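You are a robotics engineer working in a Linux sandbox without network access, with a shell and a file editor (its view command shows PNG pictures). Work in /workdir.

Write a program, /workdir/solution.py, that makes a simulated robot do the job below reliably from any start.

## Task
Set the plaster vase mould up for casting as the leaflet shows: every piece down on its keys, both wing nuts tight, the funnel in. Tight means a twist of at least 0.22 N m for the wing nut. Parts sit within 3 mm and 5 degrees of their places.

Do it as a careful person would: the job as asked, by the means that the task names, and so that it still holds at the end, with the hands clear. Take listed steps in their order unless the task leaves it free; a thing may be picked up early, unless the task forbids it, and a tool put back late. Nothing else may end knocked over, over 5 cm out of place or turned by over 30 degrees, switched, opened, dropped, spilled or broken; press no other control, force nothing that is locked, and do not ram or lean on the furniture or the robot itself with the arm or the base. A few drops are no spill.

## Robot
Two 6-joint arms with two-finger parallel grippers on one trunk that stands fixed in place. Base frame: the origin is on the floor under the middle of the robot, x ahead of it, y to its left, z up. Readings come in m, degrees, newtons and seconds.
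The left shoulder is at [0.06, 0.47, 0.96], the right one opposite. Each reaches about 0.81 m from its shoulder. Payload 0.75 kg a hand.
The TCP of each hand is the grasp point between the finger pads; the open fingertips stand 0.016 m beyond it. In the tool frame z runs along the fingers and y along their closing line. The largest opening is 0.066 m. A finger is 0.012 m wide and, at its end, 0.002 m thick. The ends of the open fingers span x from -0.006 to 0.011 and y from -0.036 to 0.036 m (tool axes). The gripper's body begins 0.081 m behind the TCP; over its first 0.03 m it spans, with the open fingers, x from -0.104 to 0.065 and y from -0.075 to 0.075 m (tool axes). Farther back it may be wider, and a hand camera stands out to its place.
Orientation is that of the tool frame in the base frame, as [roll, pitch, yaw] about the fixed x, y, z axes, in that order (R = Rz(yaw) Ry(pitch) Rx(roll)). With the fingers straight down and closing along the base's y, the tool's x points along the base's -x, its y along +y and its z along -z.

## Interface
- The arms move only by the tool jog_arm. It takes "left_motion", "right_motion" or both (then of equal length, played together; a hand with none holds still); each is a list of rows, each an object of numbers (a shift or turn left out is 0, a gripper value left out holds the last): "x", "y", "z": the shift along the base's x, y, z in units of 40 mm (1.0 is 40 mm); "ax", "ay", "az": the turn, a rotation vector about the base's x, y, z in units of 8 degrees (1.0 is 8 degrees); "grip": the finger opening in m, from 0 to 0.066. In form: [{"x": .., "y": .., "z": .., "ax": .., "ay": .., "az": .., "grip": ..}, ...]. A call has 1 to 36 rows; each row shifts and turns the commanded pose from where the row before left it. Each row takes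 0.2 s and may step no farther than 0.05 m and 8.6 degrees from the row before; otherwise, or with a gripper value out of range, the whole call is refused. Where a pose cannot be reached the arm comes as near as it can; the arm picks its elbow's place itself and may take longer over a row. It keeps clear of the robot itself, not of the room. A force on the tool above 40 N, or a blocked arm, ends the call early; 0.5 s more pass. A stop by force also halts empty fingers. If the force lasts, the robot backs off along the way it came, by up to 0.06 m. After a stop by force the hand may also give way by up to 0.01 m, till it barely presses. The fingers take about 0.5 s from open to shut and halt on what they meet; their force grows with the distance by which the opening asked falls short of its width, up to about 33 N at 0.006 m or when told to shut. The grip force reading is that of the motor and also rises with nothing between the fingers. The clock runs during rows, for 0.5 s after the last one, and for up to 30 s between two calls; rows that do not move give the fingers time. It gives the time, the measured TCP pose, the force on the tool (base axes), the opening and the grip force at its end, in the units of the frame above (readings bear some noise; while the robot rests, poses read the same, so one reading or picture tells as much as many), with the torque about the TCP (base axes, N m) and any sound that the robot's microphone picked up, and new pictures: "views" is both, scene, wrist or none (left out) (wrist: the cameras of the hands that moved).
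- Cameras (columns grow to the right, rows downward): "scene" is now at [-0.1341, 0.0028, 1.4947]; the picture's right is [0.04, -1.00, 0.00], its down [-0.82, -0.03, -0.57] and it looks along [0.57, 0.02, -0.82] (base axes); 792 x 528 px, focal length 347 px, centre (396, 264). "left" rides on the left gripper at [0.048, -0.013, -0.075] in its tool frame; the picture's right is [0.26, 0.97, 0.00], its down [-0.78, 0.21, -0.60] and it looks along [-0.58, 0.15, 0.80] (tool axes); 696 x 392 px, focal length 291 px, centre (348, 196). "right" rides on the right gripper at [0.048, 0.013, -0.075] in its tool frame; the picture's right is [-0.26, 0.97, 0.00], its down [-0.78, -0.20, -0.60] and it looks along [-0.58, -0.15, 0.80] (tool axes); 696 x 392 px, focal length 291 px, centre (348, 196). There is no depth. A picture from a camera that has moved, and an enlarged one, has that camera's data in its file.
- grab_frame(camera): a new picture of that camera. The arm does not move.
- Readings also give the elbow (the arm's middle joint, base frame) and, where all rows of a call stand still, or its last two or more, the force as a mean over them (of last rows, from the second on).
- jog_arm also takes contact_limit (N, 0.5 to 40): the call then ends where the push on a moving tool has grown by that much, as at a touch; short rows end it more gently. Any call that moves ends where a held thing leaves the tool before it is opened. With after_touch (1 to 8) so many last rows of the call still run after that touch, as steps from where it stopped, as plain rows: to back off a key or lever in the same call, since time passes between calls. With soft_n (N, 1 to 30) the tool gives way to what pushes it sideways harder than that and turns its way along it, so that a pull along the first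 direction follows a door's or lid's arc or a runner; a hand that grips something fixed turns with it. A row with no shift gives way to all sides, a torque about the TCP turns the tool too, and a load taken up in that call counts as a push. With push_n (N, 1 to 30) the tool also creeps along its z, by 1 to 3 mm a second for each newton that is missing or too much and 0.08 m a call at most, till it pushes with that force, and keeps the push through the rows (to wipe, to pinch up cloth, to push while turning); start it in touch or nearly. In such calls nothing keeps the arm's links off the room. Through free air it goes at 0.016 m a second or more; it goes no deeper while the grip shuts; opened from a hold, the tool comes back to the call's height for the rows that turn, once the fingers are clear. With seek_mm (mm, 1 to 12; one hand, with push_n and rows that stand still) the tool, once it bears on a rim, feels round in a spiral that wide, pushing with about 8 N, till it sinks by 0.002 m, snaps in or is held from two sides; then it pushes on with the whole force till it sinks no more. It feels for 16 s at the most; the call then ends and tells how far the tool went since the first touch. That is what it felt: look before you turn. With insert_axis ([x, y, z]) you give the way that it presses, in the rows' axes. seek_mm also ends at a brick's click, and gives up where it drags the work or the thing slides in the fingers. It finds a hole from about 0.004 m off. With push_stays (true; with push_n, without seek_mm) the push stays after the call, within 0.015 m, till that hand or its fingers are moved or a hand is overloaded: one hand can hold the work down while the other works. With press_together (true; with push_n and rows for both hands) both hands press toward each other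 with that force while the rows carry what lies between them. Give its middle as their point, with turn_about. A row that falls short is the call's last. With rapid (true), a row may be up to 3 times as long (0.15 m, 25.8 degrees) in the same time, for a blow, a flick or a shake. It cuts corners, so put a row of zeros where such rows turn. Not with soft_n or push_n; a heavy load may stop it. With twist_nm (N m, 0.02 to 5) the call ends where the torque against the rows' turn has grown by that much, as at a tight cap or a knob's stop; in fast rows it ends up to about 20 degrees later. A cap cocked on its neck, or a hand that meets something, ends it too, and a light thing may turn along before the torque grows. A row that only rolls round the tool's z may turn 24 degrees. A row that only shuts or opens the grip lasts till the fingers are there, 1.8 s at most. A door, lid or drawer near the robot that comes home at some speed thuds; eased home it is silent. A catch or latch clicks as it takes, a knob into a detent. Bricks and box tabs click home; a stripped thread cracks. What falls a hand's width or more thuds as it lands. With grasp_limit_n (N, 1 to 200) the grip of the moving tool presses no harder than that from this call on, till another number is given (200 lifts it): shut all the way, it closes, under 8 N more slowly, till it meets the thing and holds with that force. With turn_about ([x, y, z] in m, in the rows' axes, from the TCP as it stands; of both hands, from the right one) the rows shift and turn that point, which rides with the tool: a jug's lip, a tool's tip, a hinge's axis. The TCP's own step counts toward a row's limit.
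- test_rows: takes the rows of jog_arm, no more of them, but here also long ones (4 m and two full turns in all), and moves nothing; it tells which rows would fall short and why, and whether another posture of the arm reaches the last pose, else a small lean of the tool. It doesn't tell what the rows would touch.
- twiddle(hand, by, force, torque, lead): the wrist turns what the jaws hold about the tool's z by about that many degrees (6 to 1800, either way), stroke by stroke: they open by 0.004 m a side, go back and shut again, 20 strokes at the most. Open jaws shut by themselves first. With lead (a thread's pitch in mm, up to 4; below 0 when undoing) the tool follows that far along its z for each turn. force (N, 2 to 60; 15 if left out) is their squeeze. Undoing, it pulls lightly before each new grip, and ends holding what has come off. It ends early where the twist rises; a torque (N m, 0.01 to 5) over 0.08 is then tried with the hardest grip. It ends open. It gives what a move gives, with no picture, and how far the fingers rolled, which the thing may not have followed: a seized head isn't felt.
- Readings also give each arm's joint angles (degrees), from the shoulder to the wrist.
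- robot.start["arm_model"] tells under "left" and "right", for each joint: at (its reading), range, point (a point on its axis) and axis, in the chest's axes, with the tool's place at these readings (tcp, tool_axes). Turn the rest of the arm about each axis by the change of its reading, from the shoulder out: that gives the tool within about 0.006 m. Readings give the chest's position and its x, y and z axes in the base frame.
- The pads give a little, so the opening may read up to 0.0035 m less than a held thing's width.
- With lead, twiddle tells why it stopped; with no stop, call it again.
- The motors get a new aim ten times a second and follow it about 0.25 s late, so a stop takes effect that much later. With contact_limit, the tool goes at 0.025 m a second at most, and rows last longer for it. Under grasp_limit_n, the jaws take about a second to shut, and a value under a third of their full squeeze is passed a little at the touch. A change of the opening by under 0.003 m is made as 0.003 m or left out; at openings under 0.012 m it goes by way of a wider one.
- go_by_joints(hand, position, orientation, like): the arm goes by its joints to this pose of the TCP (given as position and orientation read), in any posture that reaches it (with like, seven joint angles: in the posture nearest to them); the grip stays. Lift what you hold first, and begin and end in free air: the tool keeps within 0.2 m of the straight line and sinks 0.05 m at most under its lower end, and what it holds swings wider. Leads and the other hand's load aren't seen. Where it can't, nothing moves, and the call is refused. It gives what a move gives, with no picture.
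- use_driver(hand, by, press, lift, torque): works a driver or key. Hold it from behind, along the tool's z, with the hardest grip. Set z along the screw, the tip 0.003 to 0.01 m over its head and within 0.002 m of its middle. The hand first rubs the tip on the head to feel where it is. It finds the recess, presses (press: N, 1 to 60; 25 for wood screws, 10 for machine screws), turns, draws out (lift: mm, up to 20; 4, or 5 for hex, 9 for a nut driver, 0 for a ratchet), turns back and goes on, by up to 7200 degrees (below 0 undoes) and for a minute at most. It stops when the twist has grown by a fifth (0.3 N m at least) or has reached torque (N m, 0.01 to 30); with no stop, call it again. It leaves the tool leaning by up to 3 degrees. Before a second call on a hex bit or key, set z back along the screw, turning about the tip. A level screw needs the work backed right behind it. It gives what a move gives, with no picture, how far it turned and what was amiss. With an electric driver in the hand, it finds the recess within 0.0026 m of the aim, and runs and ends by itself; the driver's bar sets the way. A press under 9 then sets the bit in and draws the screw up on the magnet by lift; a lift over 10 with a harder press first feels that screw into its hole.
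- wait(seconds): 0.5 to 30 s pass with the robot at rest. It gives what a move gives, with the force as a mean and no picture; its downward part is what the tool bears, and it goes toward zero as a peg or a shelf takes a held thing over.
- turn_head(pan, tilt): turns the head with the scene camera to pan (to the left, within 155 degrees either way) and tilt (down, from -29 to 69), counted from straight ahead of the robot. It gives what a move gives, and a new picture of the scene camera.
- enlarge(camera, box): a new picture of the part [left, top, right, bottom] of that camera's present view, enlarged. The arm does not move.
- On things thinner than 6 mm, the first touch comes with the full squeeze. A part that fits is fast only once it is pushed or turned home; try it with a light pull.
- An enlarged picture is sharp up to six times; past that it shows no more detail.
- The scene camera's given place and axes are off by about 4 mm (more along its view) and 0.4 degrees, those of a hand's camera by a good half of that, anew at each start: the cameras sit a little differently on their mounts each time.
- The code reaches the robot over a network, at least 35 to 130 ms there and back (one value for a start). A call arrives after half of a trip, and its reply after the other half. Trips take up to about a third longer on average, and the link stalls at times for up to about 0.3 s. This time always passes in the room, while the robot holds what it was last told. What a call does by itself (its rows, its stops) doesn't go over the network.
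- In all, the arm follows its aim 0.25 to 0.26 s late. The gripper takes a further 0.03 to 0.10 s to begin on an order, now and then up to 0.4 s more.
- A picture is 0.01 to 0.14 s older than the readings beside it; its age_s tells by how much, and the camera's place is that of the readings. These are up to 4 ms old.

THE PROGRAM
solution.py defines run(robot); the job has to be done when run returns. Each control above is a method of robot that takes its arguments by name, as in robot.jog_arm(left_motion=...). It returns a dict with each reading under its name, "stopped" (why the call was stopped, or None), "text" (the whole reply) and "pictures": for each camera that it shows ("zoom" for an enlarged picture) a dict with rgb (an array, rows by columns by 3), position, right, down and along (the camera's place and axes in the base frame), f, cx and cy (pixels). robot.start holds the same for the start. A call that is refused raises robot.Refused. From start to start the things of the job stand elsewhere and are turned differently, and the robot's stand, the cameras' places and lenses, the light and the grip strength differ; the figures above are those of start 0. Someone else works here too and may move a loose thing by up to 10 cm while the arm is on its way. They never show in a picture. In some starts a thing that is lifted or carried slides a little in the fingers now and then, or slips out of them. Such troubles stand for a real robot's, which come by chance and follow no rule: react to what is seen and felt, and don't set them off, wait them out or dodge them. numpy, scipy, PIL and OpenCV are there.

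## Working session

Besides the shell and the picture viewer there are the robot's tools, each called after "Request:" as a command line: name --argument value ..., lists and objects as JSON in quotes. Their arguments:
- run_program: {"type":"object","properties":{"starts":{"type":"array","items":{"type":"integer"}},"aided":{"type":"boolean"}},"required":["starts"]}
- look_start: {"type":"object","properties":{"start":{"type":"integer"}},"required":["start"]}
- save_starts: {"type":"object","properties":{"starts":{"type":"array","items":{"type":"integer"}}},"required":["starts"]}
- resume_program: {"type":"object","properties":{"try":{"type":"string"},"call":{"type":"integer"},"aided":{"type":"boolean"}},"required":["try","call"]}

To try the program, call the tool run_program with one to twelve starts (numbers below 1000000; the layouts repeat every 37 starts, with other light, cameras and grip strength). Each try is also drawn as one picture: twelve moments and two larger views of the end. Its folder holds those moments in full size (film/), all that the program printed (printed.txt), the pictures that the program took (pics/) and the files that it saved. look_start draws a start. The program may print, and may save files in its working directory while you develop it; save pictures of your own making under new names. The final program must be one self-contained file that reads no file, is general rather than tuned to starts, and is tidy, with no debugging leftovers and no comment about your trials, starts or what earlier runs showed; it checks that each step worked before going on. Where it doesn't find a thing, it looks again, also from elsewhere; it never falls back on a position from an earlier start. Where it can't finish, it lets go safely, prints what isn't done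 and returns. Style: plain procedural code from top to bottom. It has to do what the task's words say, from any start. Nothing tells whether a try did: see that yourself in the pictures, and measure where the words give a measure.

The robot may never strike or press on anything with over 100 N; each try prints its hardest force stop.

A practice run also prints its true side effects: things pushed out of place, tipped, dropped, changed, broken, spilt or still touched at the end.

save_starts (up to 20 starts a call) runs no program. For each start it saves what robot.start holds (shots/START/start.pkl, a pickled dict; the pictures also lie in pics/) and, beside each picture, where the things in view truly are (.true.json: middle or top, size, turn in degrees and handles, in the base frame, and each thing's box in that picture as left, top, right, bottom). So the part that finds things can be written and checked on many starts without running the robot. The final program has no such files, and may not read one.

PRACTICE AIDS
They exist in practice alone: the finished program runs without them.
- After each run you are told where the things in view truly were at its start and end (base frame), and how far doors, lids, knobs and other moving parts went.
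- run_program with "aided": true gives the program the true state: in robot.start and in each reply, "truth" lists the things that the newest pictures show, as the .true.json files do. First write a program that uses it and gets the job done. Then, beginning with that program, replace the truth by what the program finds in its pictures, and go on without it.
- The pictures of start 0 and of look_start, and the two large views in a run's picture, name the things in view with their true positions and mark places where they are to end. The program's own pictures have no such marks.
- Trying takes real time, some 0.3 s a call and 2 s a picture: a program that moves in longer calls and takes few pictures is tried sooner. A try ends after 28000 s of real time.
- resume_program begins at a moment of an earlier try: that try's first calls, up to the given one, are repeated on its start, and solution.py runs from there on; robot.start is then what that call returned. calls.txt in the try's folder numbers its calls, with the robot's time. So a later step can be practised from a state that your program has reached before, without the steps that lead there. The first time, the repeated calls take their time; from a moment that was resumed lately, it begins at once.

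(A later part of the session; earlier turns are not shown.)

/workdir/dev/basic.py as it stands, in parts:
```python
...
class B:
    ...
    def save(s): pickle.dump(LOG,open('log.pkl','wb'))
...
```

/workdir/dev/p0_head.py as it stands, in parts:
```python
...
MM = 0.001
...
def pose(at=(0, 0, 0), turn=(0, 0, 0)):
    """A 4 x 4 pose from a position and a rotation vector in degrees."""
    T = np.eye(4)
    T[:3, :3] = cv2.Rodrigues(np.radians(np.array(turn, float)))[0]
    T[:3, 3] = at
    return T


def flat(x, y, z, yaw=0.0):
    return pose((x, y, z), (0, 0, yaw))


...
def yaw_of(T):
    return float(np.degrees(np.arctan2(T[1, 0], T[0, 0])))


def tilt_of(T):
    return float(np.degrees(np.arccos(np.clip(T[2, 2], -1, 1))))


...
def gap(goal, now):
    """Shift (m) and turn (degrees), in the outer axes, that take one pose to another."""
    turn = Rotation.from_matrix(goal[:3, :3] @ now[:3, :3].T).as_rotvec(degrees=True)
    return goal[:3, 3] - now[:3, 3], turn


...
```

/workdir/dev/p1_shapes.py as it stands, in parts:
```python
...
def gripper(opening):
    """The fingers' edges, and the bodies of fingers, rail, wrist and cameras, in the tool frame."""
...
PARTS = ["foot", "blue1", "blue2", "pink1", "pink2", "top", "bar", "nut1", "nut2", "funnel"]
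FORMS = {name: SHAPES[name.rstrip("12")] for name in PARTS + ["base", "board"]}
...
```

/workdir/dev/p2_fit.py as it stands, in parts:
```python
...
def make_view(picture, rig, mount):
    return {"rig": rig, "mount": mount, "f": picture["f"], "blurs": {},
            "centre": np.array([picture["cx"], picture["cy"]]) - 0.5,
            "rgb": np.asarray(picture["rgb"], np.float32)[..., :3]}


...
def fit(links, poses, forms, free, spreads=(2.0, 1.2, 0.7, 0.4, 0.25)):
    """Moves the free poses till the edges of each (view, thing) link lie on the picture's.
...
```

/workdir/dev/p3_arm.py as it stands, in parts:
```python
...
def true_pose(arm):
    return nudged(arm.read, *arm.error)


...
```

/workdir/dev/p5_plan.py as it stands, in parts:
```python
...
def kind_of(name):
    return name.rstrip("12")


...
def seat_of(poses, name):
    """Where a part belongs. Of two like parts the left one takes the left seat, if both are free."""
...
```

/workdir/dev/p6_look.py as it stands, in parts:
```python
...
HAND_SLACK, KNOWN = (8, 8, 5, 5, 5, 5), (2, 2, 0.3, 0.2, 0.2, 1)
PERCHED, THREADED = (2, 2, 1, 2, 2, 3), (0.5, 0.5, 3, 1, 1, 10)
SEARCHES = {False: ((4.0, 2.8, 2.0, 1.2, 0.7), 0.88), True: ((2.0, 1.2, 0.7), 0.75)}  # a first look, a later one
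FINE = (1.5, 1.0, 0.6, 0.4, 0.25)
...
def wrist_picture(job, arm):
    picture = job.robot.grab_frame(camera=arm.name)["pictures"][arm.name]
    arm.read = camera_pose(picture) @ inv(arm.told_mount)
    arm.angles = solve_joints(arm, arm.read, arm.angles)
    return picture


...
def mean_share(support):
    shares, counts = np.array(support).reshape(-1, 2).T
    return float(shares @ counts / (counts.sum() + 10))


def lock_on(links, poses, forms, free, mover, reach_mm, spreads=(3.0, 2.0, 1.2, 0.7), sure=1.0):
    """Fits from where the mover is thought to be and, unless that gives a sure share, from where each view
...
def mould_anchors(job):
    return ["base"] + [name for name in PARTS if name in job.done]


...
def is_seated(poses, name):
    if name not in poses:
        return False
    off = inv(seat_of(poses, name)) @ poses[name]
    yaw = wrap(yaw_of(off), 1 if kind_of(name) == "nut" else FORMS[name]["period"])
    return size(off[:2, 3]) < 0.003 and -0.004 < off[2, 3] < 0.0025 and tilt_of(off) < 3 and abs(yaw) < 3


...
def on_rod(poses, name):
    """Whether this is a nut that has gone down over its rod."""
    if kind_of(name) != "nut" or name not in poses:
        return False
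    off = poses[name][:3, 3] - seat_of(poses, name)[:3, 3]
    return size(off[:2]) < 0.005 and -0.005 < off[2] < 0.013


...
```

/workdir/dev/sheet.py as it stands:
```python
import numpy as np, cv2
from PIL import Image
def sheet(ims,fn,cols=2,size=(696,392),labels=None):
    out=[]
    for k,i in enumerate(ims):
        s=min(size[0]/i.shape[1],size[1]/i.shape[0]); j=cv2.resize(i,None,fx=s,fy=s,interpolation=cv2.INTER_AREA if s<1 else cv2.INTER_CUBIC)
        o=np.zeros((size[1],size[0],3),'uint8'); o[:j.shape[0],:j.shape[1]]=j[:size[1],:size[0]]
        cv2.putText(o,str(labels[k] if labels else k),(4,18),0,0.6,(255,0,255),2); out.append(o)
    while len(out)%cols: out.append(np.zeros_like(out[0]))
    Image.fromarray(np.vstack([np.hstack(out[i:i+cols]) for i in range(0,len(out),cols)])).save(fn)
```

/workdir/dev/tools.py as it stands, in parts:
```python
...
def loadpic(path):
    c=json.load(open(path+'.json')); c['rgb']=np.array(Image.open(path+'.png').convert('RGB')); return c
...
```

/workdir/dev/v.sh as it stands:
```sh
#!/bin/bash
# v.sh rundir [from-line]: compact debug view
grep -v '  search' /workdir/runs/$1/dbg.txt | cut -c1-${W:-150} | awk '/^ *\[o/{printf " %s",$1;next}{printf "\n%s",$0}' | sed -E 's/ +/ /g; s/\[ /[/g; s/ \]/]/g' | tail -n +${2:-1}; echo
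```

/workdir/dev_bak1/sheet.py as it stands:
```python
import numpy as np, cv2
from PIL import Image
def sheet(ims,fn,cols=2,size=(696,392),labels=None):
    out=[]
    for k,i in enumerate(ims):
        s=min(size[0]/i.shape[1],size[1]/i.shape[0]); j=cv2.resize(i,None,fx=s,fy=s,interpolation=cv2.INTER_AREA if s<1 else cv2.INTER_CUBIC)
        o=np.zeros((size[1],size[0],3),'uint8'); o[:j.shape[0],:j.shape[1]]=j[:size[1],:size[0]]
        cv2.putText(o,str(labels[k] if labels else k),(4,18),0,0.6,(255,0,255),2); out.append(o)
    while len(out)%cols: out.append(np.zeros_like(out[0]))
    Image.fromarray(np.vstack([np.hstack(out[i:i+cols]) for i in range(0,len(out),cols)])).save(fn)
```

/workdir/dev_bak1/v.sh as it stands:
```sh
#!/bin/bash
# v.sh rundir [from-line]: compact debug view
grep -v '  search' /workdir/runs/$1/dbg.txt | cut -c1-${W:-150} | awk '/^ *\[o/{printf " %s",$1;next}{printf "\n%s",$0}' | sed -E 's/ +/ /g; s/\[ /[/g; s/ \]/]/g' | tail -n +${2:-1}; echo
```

```bash
cd /workdir/dev; W=170 ./v.sh 018_start10 | grep -v settle | cut -c1-190 | head -120
```

```text
 [o001]
CALL 508 nut1 900.6
 thing [-0.2 0.1 -1.1] [0.1 -0.4 0.1] nut1:0.96/201 base:0.91/439 blue2:1.00/22 pink1:0.98/43 top:0.97/152 bar:0.95/329 [o002]
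 sight 0.91 [5.9 -12.4 2.5] [-0.9 2. -0.8]
 thing [0.1 -0.2 0.9] [0. -0.3 -0.2] nut1:0.94/260 base:0.92/414 blue2:1.00/12 pink1:1.00/42 top:0.99/153 bar:0.97/328 [o003]
 sight 0.9 [5.6 -11.9 1.5] [-1. 2.1 -0.9]
 thing [0. -0.2 0.7] [-0.4 0.5 -0.2] nut1:0.83/222 base:0.89/397 pink1:0.97/32 top:1.00/149 bar:0.95/329 [o004]
 sight 0.8 [6.1 -11.9 1.6] [-1. 2. -0.9]
 STROKE h 1.3 w 0.0171 0.0171 turn -180 q6 133.0 M [0.01, 0.05, 0.04] [([0.403, -0.034, 0.902], 100.0)] None
 thing [0.1 0.2 -0.6] [-0.2 -0.3 0.5] nut1:0.86/222 base:0.87/406 pink1:1.00/33 top:1.00/149 bar:0.94/329 [o005]
 sight 0.82 [6.2 -11.3 1.4] [-1.3 1.9 -0.9]
 STROKE h 0.8 w 0.0171 0.0171 turn -103 q6 56.0 M [-0.21, 0.09, 0.06] [([0.403, -0.034, 0.901], -2.0)] None
 thing [0.1 0.1 -0.2] [0.4 -0.2 0.3] nut1:0.82/223 base:0.93/216 foot:0.96/169 blue1:0.97/92 blue2:0.98/122 pink1:0.98/106 pink2:0.97/92 top:0.97/164 bar:0.84/213 [o006]
 sight 0.78 [7.5 -10.9 1.3] [-0.6 2.4 -1.1]
CALL 537 nut2 956.5
SEAT nut2 left 1.8 956.5
 thing [-0.9 0.4 -0.] [-0. 0. 0.4] nut2:0.90/259 board:1.00/103 [o008]
 sight 0.86 [-0.4 -0.8 4.4] [-0.9 -0.1 -3.]
 thing [-0.3 0.1 -0.] [-0. 0. -0.6] nut2:0.90/259 board:1.00/84 [o009]
 sight 0.86 [0.5 -0.9 4.1] [-0.7 -0.4 -2.9]
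 grip nut2 short 1.2 width 0.0171 21.3 [1.1 0.8 1.]
 hold 0.87 [-0.3 0.2 -0.6] [-0.2 1.9 0.1]
 load Hnut2:0.89/56 base:0.87/161 foot:1.00/29 blue1:0.97/37 pink2:0.49/49 top:0.45/44 bar:0.57/125 board:1.00/279 [o010]
 sight 0.69 [4.7 -2.5 3.1] [-0.9 2. -3.3]
 hold 0.87 [-0.1 0. 0.2] [0.2 -0.2 -0.1]
 load Hnut2:0.87/46 base:0.85/181 foot:0.80/69 blue1:0.87/62 blue2:0.08/12 pink2:0.74/46 top:0.32/47 bar:0.45/109 board:1.00/269 [o011]
 sight 0.7 [4.2 -2.2 3.6] [-0.5 1.8 -3.3]
 hold 0.86 [-0.4 0.1 -0.9] [-0.4 -7.6 -1.]
 load Hnut2:0.95/55 base:0.84/183 foot:0.83/69 blue1:0.95/62 blue2:0.70/10 pink2:0.66/44 top:0.40/43 bar:0.51/101 board:1.00/261 [o012]
 sight 0.7 [4.5 -1.8 3.4] [-0.8 1.8 -3.4]
 lower 10 over 2.1 [2. 0.2 10.2] [-7. -4.8 1.] [2.0, -1.7, 2.9]
 hold 0.91 [-0.8 0.1 -0.1] [-0.2 0.4 -2.]
 load Hnut2:0.92/61 base:0.91/117 foot:1.00/33 blue1:0.93/40 pink2:0.82/34 top:0.64/44 bar:0.58/92 board:1.00/258 [o013]
 sight 0.7 [4.5 -2.5 3.3] [-0.9 2.4 -3.2]
 lower 10 over -2.7 [1.8 -0.2 7.8] [-0.1 0.1 2.4] [-3.0, 4.7, 3.0]
 thing [0.4 0. -2.2] [-0.2 -0.6 1.9] nut2:0.88/273 base:0.89/109 foot:1.00/21 blue1:1.00/28 pink2:0.96/26 top:0.94/87 bar:0.95/259 nut1:0.95/102 [o014]
 sight 0.85 [2.8 -2.1 0.6] [-1.1 1. -3.7]
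 thing [0.1 -0. -0.1] [-0. 0.3 -0.] nut2:0.91/273 base:0.83/134 foot:1.00/20 blue1:0.93/28 pink2:0.92/26 top:0.94/90 bar:0.91/257 nut1:0.98/56 [o015]
 sight 0.88 [3.1 -2.2 0.9] [-1.2 1. -3.6]
 thing [-0.1 -0.1 -0.2] [-0.7 -0.7 -0.2] nut2:0.89/239 base:0.93/125 foot:1.00/22 blue1:0.97/30 pink2:0.94/36 top:0.96/72 bar:0.95/237 nut1:0.90/40 [o016]
 sight 0.86 [2.8 -2.2 0.8] [-1.2 0.3 -3.5]
 STROKE h 5.0 w 0.0171 0.0171 turn -158 q6 -165.0 M [0.03, -0.04, 0.03] [([0.398, 0.118, 0.909], 147.0), ([0.403, -0.034, 0.901], -2.0)] None
 thing [0.6 -0.3 -0.] [0.7 0.7 1.8] nut2:0.91/252 base:0.95/177 foot:0.97/74 blue1:0.93/107 blue2:0.82/38 pink2:1.00/70 top:0.93/83 bar:0.93/108 [o017]
 sight 0.87 [3.9 -2.4 1.1] [-0.6 1.9 -3.3]
 STROKE h 5.0 w 0.0171 0.0171 turn -180 q6 -164.0 M [-0.07, -0.05, 0.07] [([0.398, 0.118, 0.908], -31.0), ([0.403, -0.034, 0.901], -2.0)] None
 thing [0.5 -0.2 0.6] [-0.1 0.4 1.2] nut2:0.91/254 base:0.96/190 foot:0.99/94 blue1:0.96/105 blue2:0.87/46 pink1:0.86/14 pink2:0.99/74 top:0.94/67 bar:0.84/107 [o018]
 sight 0.88 [4. -2.8 2.2] [-0.7 1.9 -3.7]
 STROKE h 5.6 w 0.0171 0.0171 turn -179 q6 -159.0 M [-0.08, 0.0, 0.04] [([0.398, 0.118, 0.907], 149.0), ([0.403, -0.034, 0.901], -3.0)] None
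 thing [0.5 -0. -0.3] [0.1 0.8 0.3] nut2:0.94/242 base:0.96/178 foot:0.98/110 blue1:0.96/109 blue2:0.83/70 pink1:0.88/34 pink2:0.96/110 top:0.79/95 bar:0.50/102 [o019]
 sight 0.9 [4.3 -2.8 2.3] [-0.5 2.2 -3.2]
 STROKE h 5.3 w 0.0171 0.0171 turn -179 q6 -159.0 M [0.02, -0.08, 0.02] [([0.398, 0.118, 0.907], -29.0), ([0.403, -0.034, 0.901], -3.0)] None
 thing [0. 0. 0.3] [-0.5 -0.6 0.5] nut2:0.90/258 base:0.97/171 foot:0.97/105 blue1:0.95/94 blue2:0.89/82 pink1:0.91/44 pink2:1.00/112 top:0.84/104 bar:0.48/106 [o020]
 sight 0.86 [4. -2.5 3.7] [-0.6 1.6 -3.6]
 STROKE h 5.6 w 0.0171 0.0171 turn -180 q6 -158.0 M [0.06, 0.05, 0.0] [([0.399, 0.118, 0.906], 152.0), ([0.403, -0.034, 0.901], -2.0)] None
 thing [0.1 0. -1.6] [0.7 0.4 0.8] nut2:0.95/244 base:0.94/191 foot:0.97/116 blue1:0.99/119 blue2:0.97/63 pink1:0.87/23 pink2:0.95/99 top:0.78/85 bar:0.51/109 [o021]
 sight 0.91 [4. -2.9 2.3] [-0.6 2.1 -3.2]
 STROKE h 4.1 w 0.0171 0.0171 turn -180 q6 -156.0 M [-0.11, 0.04, 0.02] [([0.399, 0.118, 0.906], -28.0), ([0.403, -0.034, 0.901], -2.0)] None
 thing [0. 0. -0.6] [-0. -0.1 -0.8] nut2:0.95/253 base:0.94/188 foot:0.96/115 blue1:0.98/119 blue2:0.96/70 pink1:0.93/29 pink2:0.96/104 top:0.76/88 bar:0.49/115 [o022]
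 sight 0.92 [4. -2.9 2.6] [-0.5 2. -3.4]
 STROKE h 3.5 w 0.0171 0.0168 turn -180 q6 -157.0 M [-0.04, 0.0, 0.07] [([0.399, 0.118, 0.905], 163.0), ([0.403, -0.034, 0.901], -2.0)] None
 thing [-0.2 0.1 0.4] [-0.4 -0.4 10.9] nut2:0.96/214 base:0.95/173 foot:0.97/116 blue1:0.98/99 blue2:0.95/92 pink1:0.90/50 pink2:0.96/111 top:0.83/100 bar:0.57/99 [o023]
 sight 0.92 [3.6 -2.5 3.5] [-0.6 1.7 -3.1]
 STROKE h 4.0 w 0.0168 0.0168 turn -179 q6 -156.0 M [0.01, -0.02, 0.11] [([0.399, 0.118, 0.904], -9.0), ([0.403, -0.034, 0.902], -2.0)] None
 thing [0.1 -0.1 -1.1] [0.2 -0.4 6.9] nut2:0.92/214 base:0.91/100 foot:0.96/112 blue1:0.99/107 blue2:0.93/92 pink1:0.95/92 pink2:0.97/113 top:0.89/157 bar:0.54/139 [o024]
 sight 0.88 [3.4 -2.8 3.1] [-0.6 1.8 -3.2]
 STROKE h 2.9 w 0.0171 0.0168 turn -180 q6 -138.0 M [0.13, 0.04, 0.03] [([0.399, 0.118, 0.904], -158.0), ([0.403, -0.034, 0.902], -2.0)] None
 thing [0.1 0. -3.3] [-0.7 0.4 30.7] nut2:0.85/232 base:0.84/88 foot:1.00/70 blue1:0.99/103 blue2:0.93/40 pink1:0.94/72 pink2:0.96/94 top:0.96/135 bar:0.48/137 [o025]
 sight 0.81 [3.8 -2.9 0.7] [-0.9 1.9 -3.3]
CALL 646 nut2 1180.0
 thing [-0.9 0.9 -0.] [1.5 0.4 1.8] nut2:0.93/259 base:1.00/63 foot:1.00/4 blue1:0.20/5 top:0.98/61 bar:0.87/166 [o027]
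 sight 0.89 [3.6 -2.3 1.6] [-0.8 1.1 -3.5]
 thing [-0.3 0.1 0.7] [-0. 0.1 -0.3] nut2:0.94/272 base:0.97/66 top:0.96/50 bar:0.87/147 [o028]
 sight 0.91 [3.6 -1.9 1.8] [-0.7 1.5 -3.5]
 thing [0. -0. 0.9] [-0.1 -0.4 -0.3] nut2:0.89/242 base:0.97/95 blue1:1.00/7 pink2:1.00/4 top:1.00/46 bar:0.94/149 [o029]
 sight 0.85 [3.7 -1.6 1.8] [-0.8 1.2 -3.4]
CALL 655 stroke 1194.1
 STROKE h 1.2 w 0.0171 0.0165 turn -180 q6 -107.0 M [0.07, 0.02, 0.09] [([0.398, 0.119, 0.903], 42.0), ([0.403, -0.033, 0.902], -2.0)] None
 thing [-0.2 0. -0.2] [-1. -0.7 18.3] nut2:0.93/203 base:0.98/89 blue1:1.00/6 pink2:1.00/4 top:1.00/48 bar:0.96/158 [o030]
 sight 0.88 [3.8 -2.3 2.4] [-0.7 1.1 -3.7]
CALL 663 stroke 1220.4
 STROKE h 1.1 w 0.0171 0.0168 turn -179 q6 -88.0 M [-0.02, -0.24, 0.13] [([0.398, 0.119, 0.903], -106.0), ([0.403, -0.033, 0.902], -2.0)] None
 thing [-0.6 -0.3 -0.] [-0.6 -1.3 31.1] nut2:0.86/250 base:0.90/68 top:1.00/32 bar:0.91/105 [o031]
 sight 0.83 [2.6 -2.7 2.9] [-0.7 1.2 -3.7]
CALL 671 stroke 1247.1
 STROKE h 1.0 w 0.0171 0.0171 turn -179 q6 -55.0 M [-0.09, -0.09, 0.2] [([0.398, 0.12, 0.902], 114.0), ([0.402, -0.032, 0.902], -2.0)] None
 thing [-0.2 -0.2 -0.3] [-1.1 -0.9 21.3] nut2:0.72/200 base:0.95/80 top:1.00/35 bar:0.96/76 [o032]
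 sight 0.69 [2.9 -3.4 2.6] [-0.4 1. -3.7]
CALL 679 stroke 1274.8
 STROKE h 0.8 w 0.0165 0.0188 turn -177 q6 -31.0 M [-0.05, -0.15, 0.55] [([0.398, 0.12, 0.902], -38.0), ([0.402, -0.032, 0.902], -2.0)] None
 thing [-0.1 -0. -0.4] [-0.1 1.4 42.6] nut2:0.91/255 base:0.87/68 pink2:0.88/8 top:0.95/38 bar:0.91/78 [o033]
 sight 0.88 [2.9 -4. 2.9] [-0.4 1.1 -3.8]
 thing [0.2 -0.2 0.9] [-1.3 1. 0.5] nut2:0.87/247 base:0.97/185 foot:0.99/86 blue1:0.97/107 blue2:0.92/24 pink2:1.00/64 top:0.97/68 bar:0.87/118 [o034]
 sight 0.84 [3.8 -4.5 3.8] [-0.5 1.4 -3.7]
CALL 689 stroke 1307.4
STOPPED stopped in row 3 (left hand): the torque grew by the amount asked; the commanded pose is now the measured one []
 STROKE h 1.2 w 0.0171 0.0171 turn -99 q6 -87.0 M [0.08, 0.06, 0.0] [([0.397, 0.12, 0.902], -97.0), ([0.302, 0.002, 0.902], -42.0)] None
 extra -86.6 [-0.01, 0.01, 0.08] 0.0171 None [0.3999 0.1134 0.9132]
 extra -86.6 [-0.08, -0.01, 0.22] 0.0171 None [0.3999 0.1134 0.9132]
 extra -87.1 [0.06, 0.03, 0.24] 0.0171 None [0.3999 0.1133 0.9133]
 extra -87.8 [0.05, -0.06, 0.61] 0.0174 None [0.3998 0.1132 0.9134]
 thing [-0.3 0.1 -0.3] [-0. 1.1 40.] nut2:0.89/254 base:0.48/251 foot:0.84/25 blue1:0.69/26 pink2:0.37/43 top:0.49/89 bar:0.32/188 [o035]
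 sight 0.86 [4.3 -4.1 4.1] [-1.1 2.3 -4.1]
 final h 0.9753451283945891
 gone base 0.21
```

```bash
cd /workdir/dev; cat >> tools.py <<'EOF'
class Seq:
    """robot that replays the given pictures"""
    def __init__(self,paths): self.paths=list(paths)
    def grab_frame(self,camera): return {'pictures':{camera:loadpic(self.paths.pop(0))}}
    def enlarge(self,camera,box): return {'pictures':{'zoom':loadpic(self.paths.pop(0))}}
def sights(run,skip=0):
    """all sights of a run, by order: (file, kind, job, arm, args); skip = wrist pictures before the first sight"""
    import os
    d=f'/workdir/runs/{run}/'
    pics=sorted((p[:-4] for p in glob.glob(d+'pics/*.png')),key=lambda p:int(os.path.basename(p).split('_')[0]))
    idx=[k for k,p in enumerate(pics) if p.endswith(('left','right'))][skip:]
    st=pickle.load(open(sorted(glob.glob(d+'state_*.pkl'))[0],'rb'))
    for f,k in zip(sorted(glob.glob(d+'s[0-9]*.pkl')),idx):
        kind,poses,arm,args=pickle.load(open(f,'rb'))[:4]
        done={n for n in PARTS if is_seated(poses,n) and n!=arm.held and kind_of(n)!='nut'}
        yield os.path.basename(f),kind,SimpleNamespace(robot=Seq(pics[k:k+2]),poses=poses,done=done,whole=st['whole'],arms=[arm]),arm,args
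EOF
cat > /tmp/t1.py <<'EOF'
exec(open('/workdir/dev/tools.py').read())
def sight_nut(job,arm,name,again,rodx,slack):
    view = make_view(wrist_picture(job, arm), "hand", arm.mount)
    poses, forms = job.poses | {"hand": true_pose(arm)}, FORMS | {"hand": gripper(arm.width)}
    seat=seat_of(poses,name)@pose(((rodx-76)*MM,0,0))
    poses[name]=flat(*seat[:2,3],poses[name][2,3],yaw_of(poses[name]))
    names=[name]+mould_anchors(job)
    links, free = [(view, other) for other in names], {"hand": (poses["hand"], HAND_SLACK)}
    _, poses = lock_on(links, poses, forms, free, "hand", 25, *SEARCHES[again])
    results=[]
    for yaw in (0, 15, -15, 30, -30, 45, -45, 60, -60, 75, -75, 90):
        guess = poses[name] @ flat(0, 0, 0, yaw)
        results.append(lock_on(links[:1], poses | {name: guess}, forms, {name: (guess, THREADED)}, name, 5, (2.0, 1.2, 0.7), 0.85))
        if results[-1][0] > 0.85: break
    poses = max(results, key=lambda result: result[0])[1]
    free[name]=(flat(*seat[:2,3],poses[name][2,3],yaw_of(poses[name])),slack)
    support = fit(links, poses, forms, free, FINE)
    off=gap(poses[name],seat)[0]/MM
    return off,support[0][0],mean_share(support[1:]),tilt_of(poses[name])
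for f,kind,job,arm,args in sights('018_start10',1):
    if kind!='thing' or not on_rod(job.poses,args[0]): continue
    out=[]
    import copy
    for rodx,slack in ((76,(0.03,0.03,3,.1,.1,10)),(76,(0.03,0.03,3,1,1,10)),(76,(.5,.5,3,1,1,10))):
        j=copy.deepcopy(job); a=j.arms[0]
        off,s,s2,t=sight_nut(j,a,*args,rodx,slack)
        out.append(f"{off.round(1)} {s:.2f} {s2:.2f} t{t:.1f}")
    print(f,args[0],' | '.join(out))
EOF
python3 /tmp/t1.py
```

```text
s002_510.pkl nut1 [ 0.   0.  -1.2] 0.88 0.86 t0.1 | [ 0.  0. -1.] 0.91 0.87 t2.4 | [ 0.8  0.1 -1.1] 0.97 0.87 t0.3
s003_513.pkl nut1 [ 0.1  0.  -0.9] 0.66 0.90 t0.1 | [ 0.   0.  -1.1] 0.78 0.91 t3.4 | [ 1.2 -0.6 -0. ] 0.94 0.91 t0.6
s004_516.pkl nut1 [ 0.1  0.  -0.7] 0.69 0.86 t0.1 | [ 0.   0.  -0.5] 0.72 0.86 t3.5 | [ 1.  -0.6  0.4] 0.81 0.86 t0.6
s005_523.pkl nut1 [ 0.   0.  -1.1] 0.64 0.80 t0.1 | [ 0.   0.  -1.2] 0.72 0.83 t3.1 | [ 1.1 -0.6 -0.2] 0.83 0.84 t0.2
s006_529.pkl nut1 [-0.  -0.  -2.9] 0.88 0.83 t0.1 | [ 0.  -0.  -2.7] 0.87 0.84 t1.2 | [ 0.4 -0.5 -2. ] 0.83 0.83 t0.6
s014_568.pkl nut2 [0.  0.  5.8] 0.89 0.76 t0.1 | [0.  0.  5.9] 0.87 0.76 t1.3 | [0.5 0.3 5.4] 0.89 0.76 t0.3
s015_571.pkl nut2 [0.  0.  5.8] 0.91 0.73 t0.1 | [0.  0.  5.6] 0.90 0.73 t1.2 | [0.4 0.2 5.3] 0.89 0.71 t0.2
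s016_575.pkl nut2 [0.  0.  5.3] 0.90 0.72 t0.1 | [0.  0.  5.2] 0.90 0.75 t1.3 | [0.4 0.2 5. ] 0.89 0.72 t0.7
s017_582.pkl nut2 [ 0.  -0.  10.9] 0.76 0.79 t0.1 | [0.  0.  9.9] 0.84 0.81 t3.8 | [ 1.9 -0.5  7.3] 0.91 0.81 t1.2
s018_588.pkl nut2 [ 0.  0. 11.] 0.75 0.81 t0.1 | [ 0.  0. 10.] 0.86 0.80 t3.8 | [ 1.9 -0.4  7.4] 0.90 0.80 t1.4
s019_595.pkl nut2 [ 0.   0.  10.9] 0.81 0.82 t0.1 | [ 0.  -0.   9.9] 0.89 0.82 t3.5 | [ 1.5 -0.   7.9] 0.93 0.84 t1.4
s020_601.pkl nut2 [ 0. -0. 10.] 0.82 0.82 t0.1 | [ 0.  -0.   9.1] 0.87 0.82 t3.1 | [ 1.5 -0.   6.6] 0.88 0.81 t1.0
s021_608.pkl nut2 [ 0.  -0.   8.9] 0.88 0.85 t0.1 | [ 0. -0.  8.] 0.90 0.83 t3.1 | [ 1.5 -0.9  5.4] 0.94 0.81 t1.6
s022_616.pkl nut2 [ 0.  -0.   8.5] 0.88 0.86 t0.1 | [ 0.  -0.   7.7] 0.92 0.86 t2.8 | [ 1.3 -0.5  5.5] 0.95 0.85 t1.5
s023_624.pkl nut2 [0.  0.  7.8] 0.87 0.88 t0.1 | [ 0.  -0.   6.8] 0.90 0.87 t3.1 | [ 1.4 -0.2  5.2] 0.96 0.86 t0.7
s024_630.pkl nut2 [ 0.  -0.   7.4] 0.86 0.86 t0.1 | [ 0.  -0.   6.5] 0.88 0.85 t2.7 | [ 1.5 -0.6  4.6] 0.90 0.84 t0.6
s025_637.pkl nut2 [ 0.  -0.   6.8] 0.78 0.82 t0.1 | [ 0.  -0.   5.9] 0.83 0.79 t2.1 | [ 1.7 -0.9  2.6] 0.85 0.76 t0.7
s027_648.pkl nut2 [0.  0.  0.8] 0.87 0.59 t0.0 | [-0.   0.  -0.5] 0.84 0.69 t3.4 | [-0.9  1.2  0. ] 0.91 0.72 t0.5
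s028_651.pkl nut2 [-0.   0.   0.3] 0.88 0.57 t0.1 | [-0.   0.   0.4] 0.87 0.66 t2.6 | [-1.   0.5  1. ] 0.91 0.69 t0.8
s029_654.pkl nut2 [-0.   0.  -0.9] 0.90 0.60 t0.1 | [-0.   0.  -0.5] 0.91 0.67 t3.6 | [-1.2  0.8  0.9] 0.90 0.76 t1.8
s030_661.pkl nut2 [-0.   0.  -1.1] 0.92 0.60 t0.1 | [-0.   0.  -0.6] 0.90 0.68 t3.9 | [-1.1  0.8  0.7] 0.92 0.78 t2.2
s031_669.pkl nut2 [-0.   0.   0.5] 0.84 0.55 t0.1 | [-0.   0.   0.6] 0.86 0.71 t2.7 | [-0.9 -0.1  1.3] 0.84 0.68 t1.3
s032_677.pkl nut2 [-0.  -0.   0.9] 0.72 0.61 t0.0 | [-0.   0.   1.2] 0.67 0.70 t2.5 | [-1.   0.2  1.3] 0.72 0.69 t0.4
s033_685.pkl nut2 [-0.  -0.   2.7] 0.87 0.63 t0.0 | [-0.  -0.   2.5] 0.86 0.67 t1.7 | [-1.2  0.   1.7] 0.88 0.71 t0.7
s034_687.pkl nut2 [0. 0. 4.] 0.81 0.76 t0.1 | [0.  0.  3.4] 0.78 0.81 t2.3 | [ 1.3 -0.2  1.4] 0.84 0.81 t1.0
s035_698.pkl nut2 [-0.  -0.  -0.1] 0.87 0.35 t0.0 | [-0. -0.  0.] 0.88 0.35 t0.6 | [-0.9 -0.5 -1.5] 0.88 0.39 t0.5
```

```bash
cd /workdir/runs/018_start10; python3 -c "
from PIL import Image
ims=[Image.open(f'o{k:03d}_sight.jpg') for k in (4,16,19,29)]
W=Image.new('RGB',(1392,784))
for k,i in enumerate(ims): W.paste(i,(k%2*696,k//2*392))
W.save('/tmp/a.png')"
```

```text
(no output)
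```

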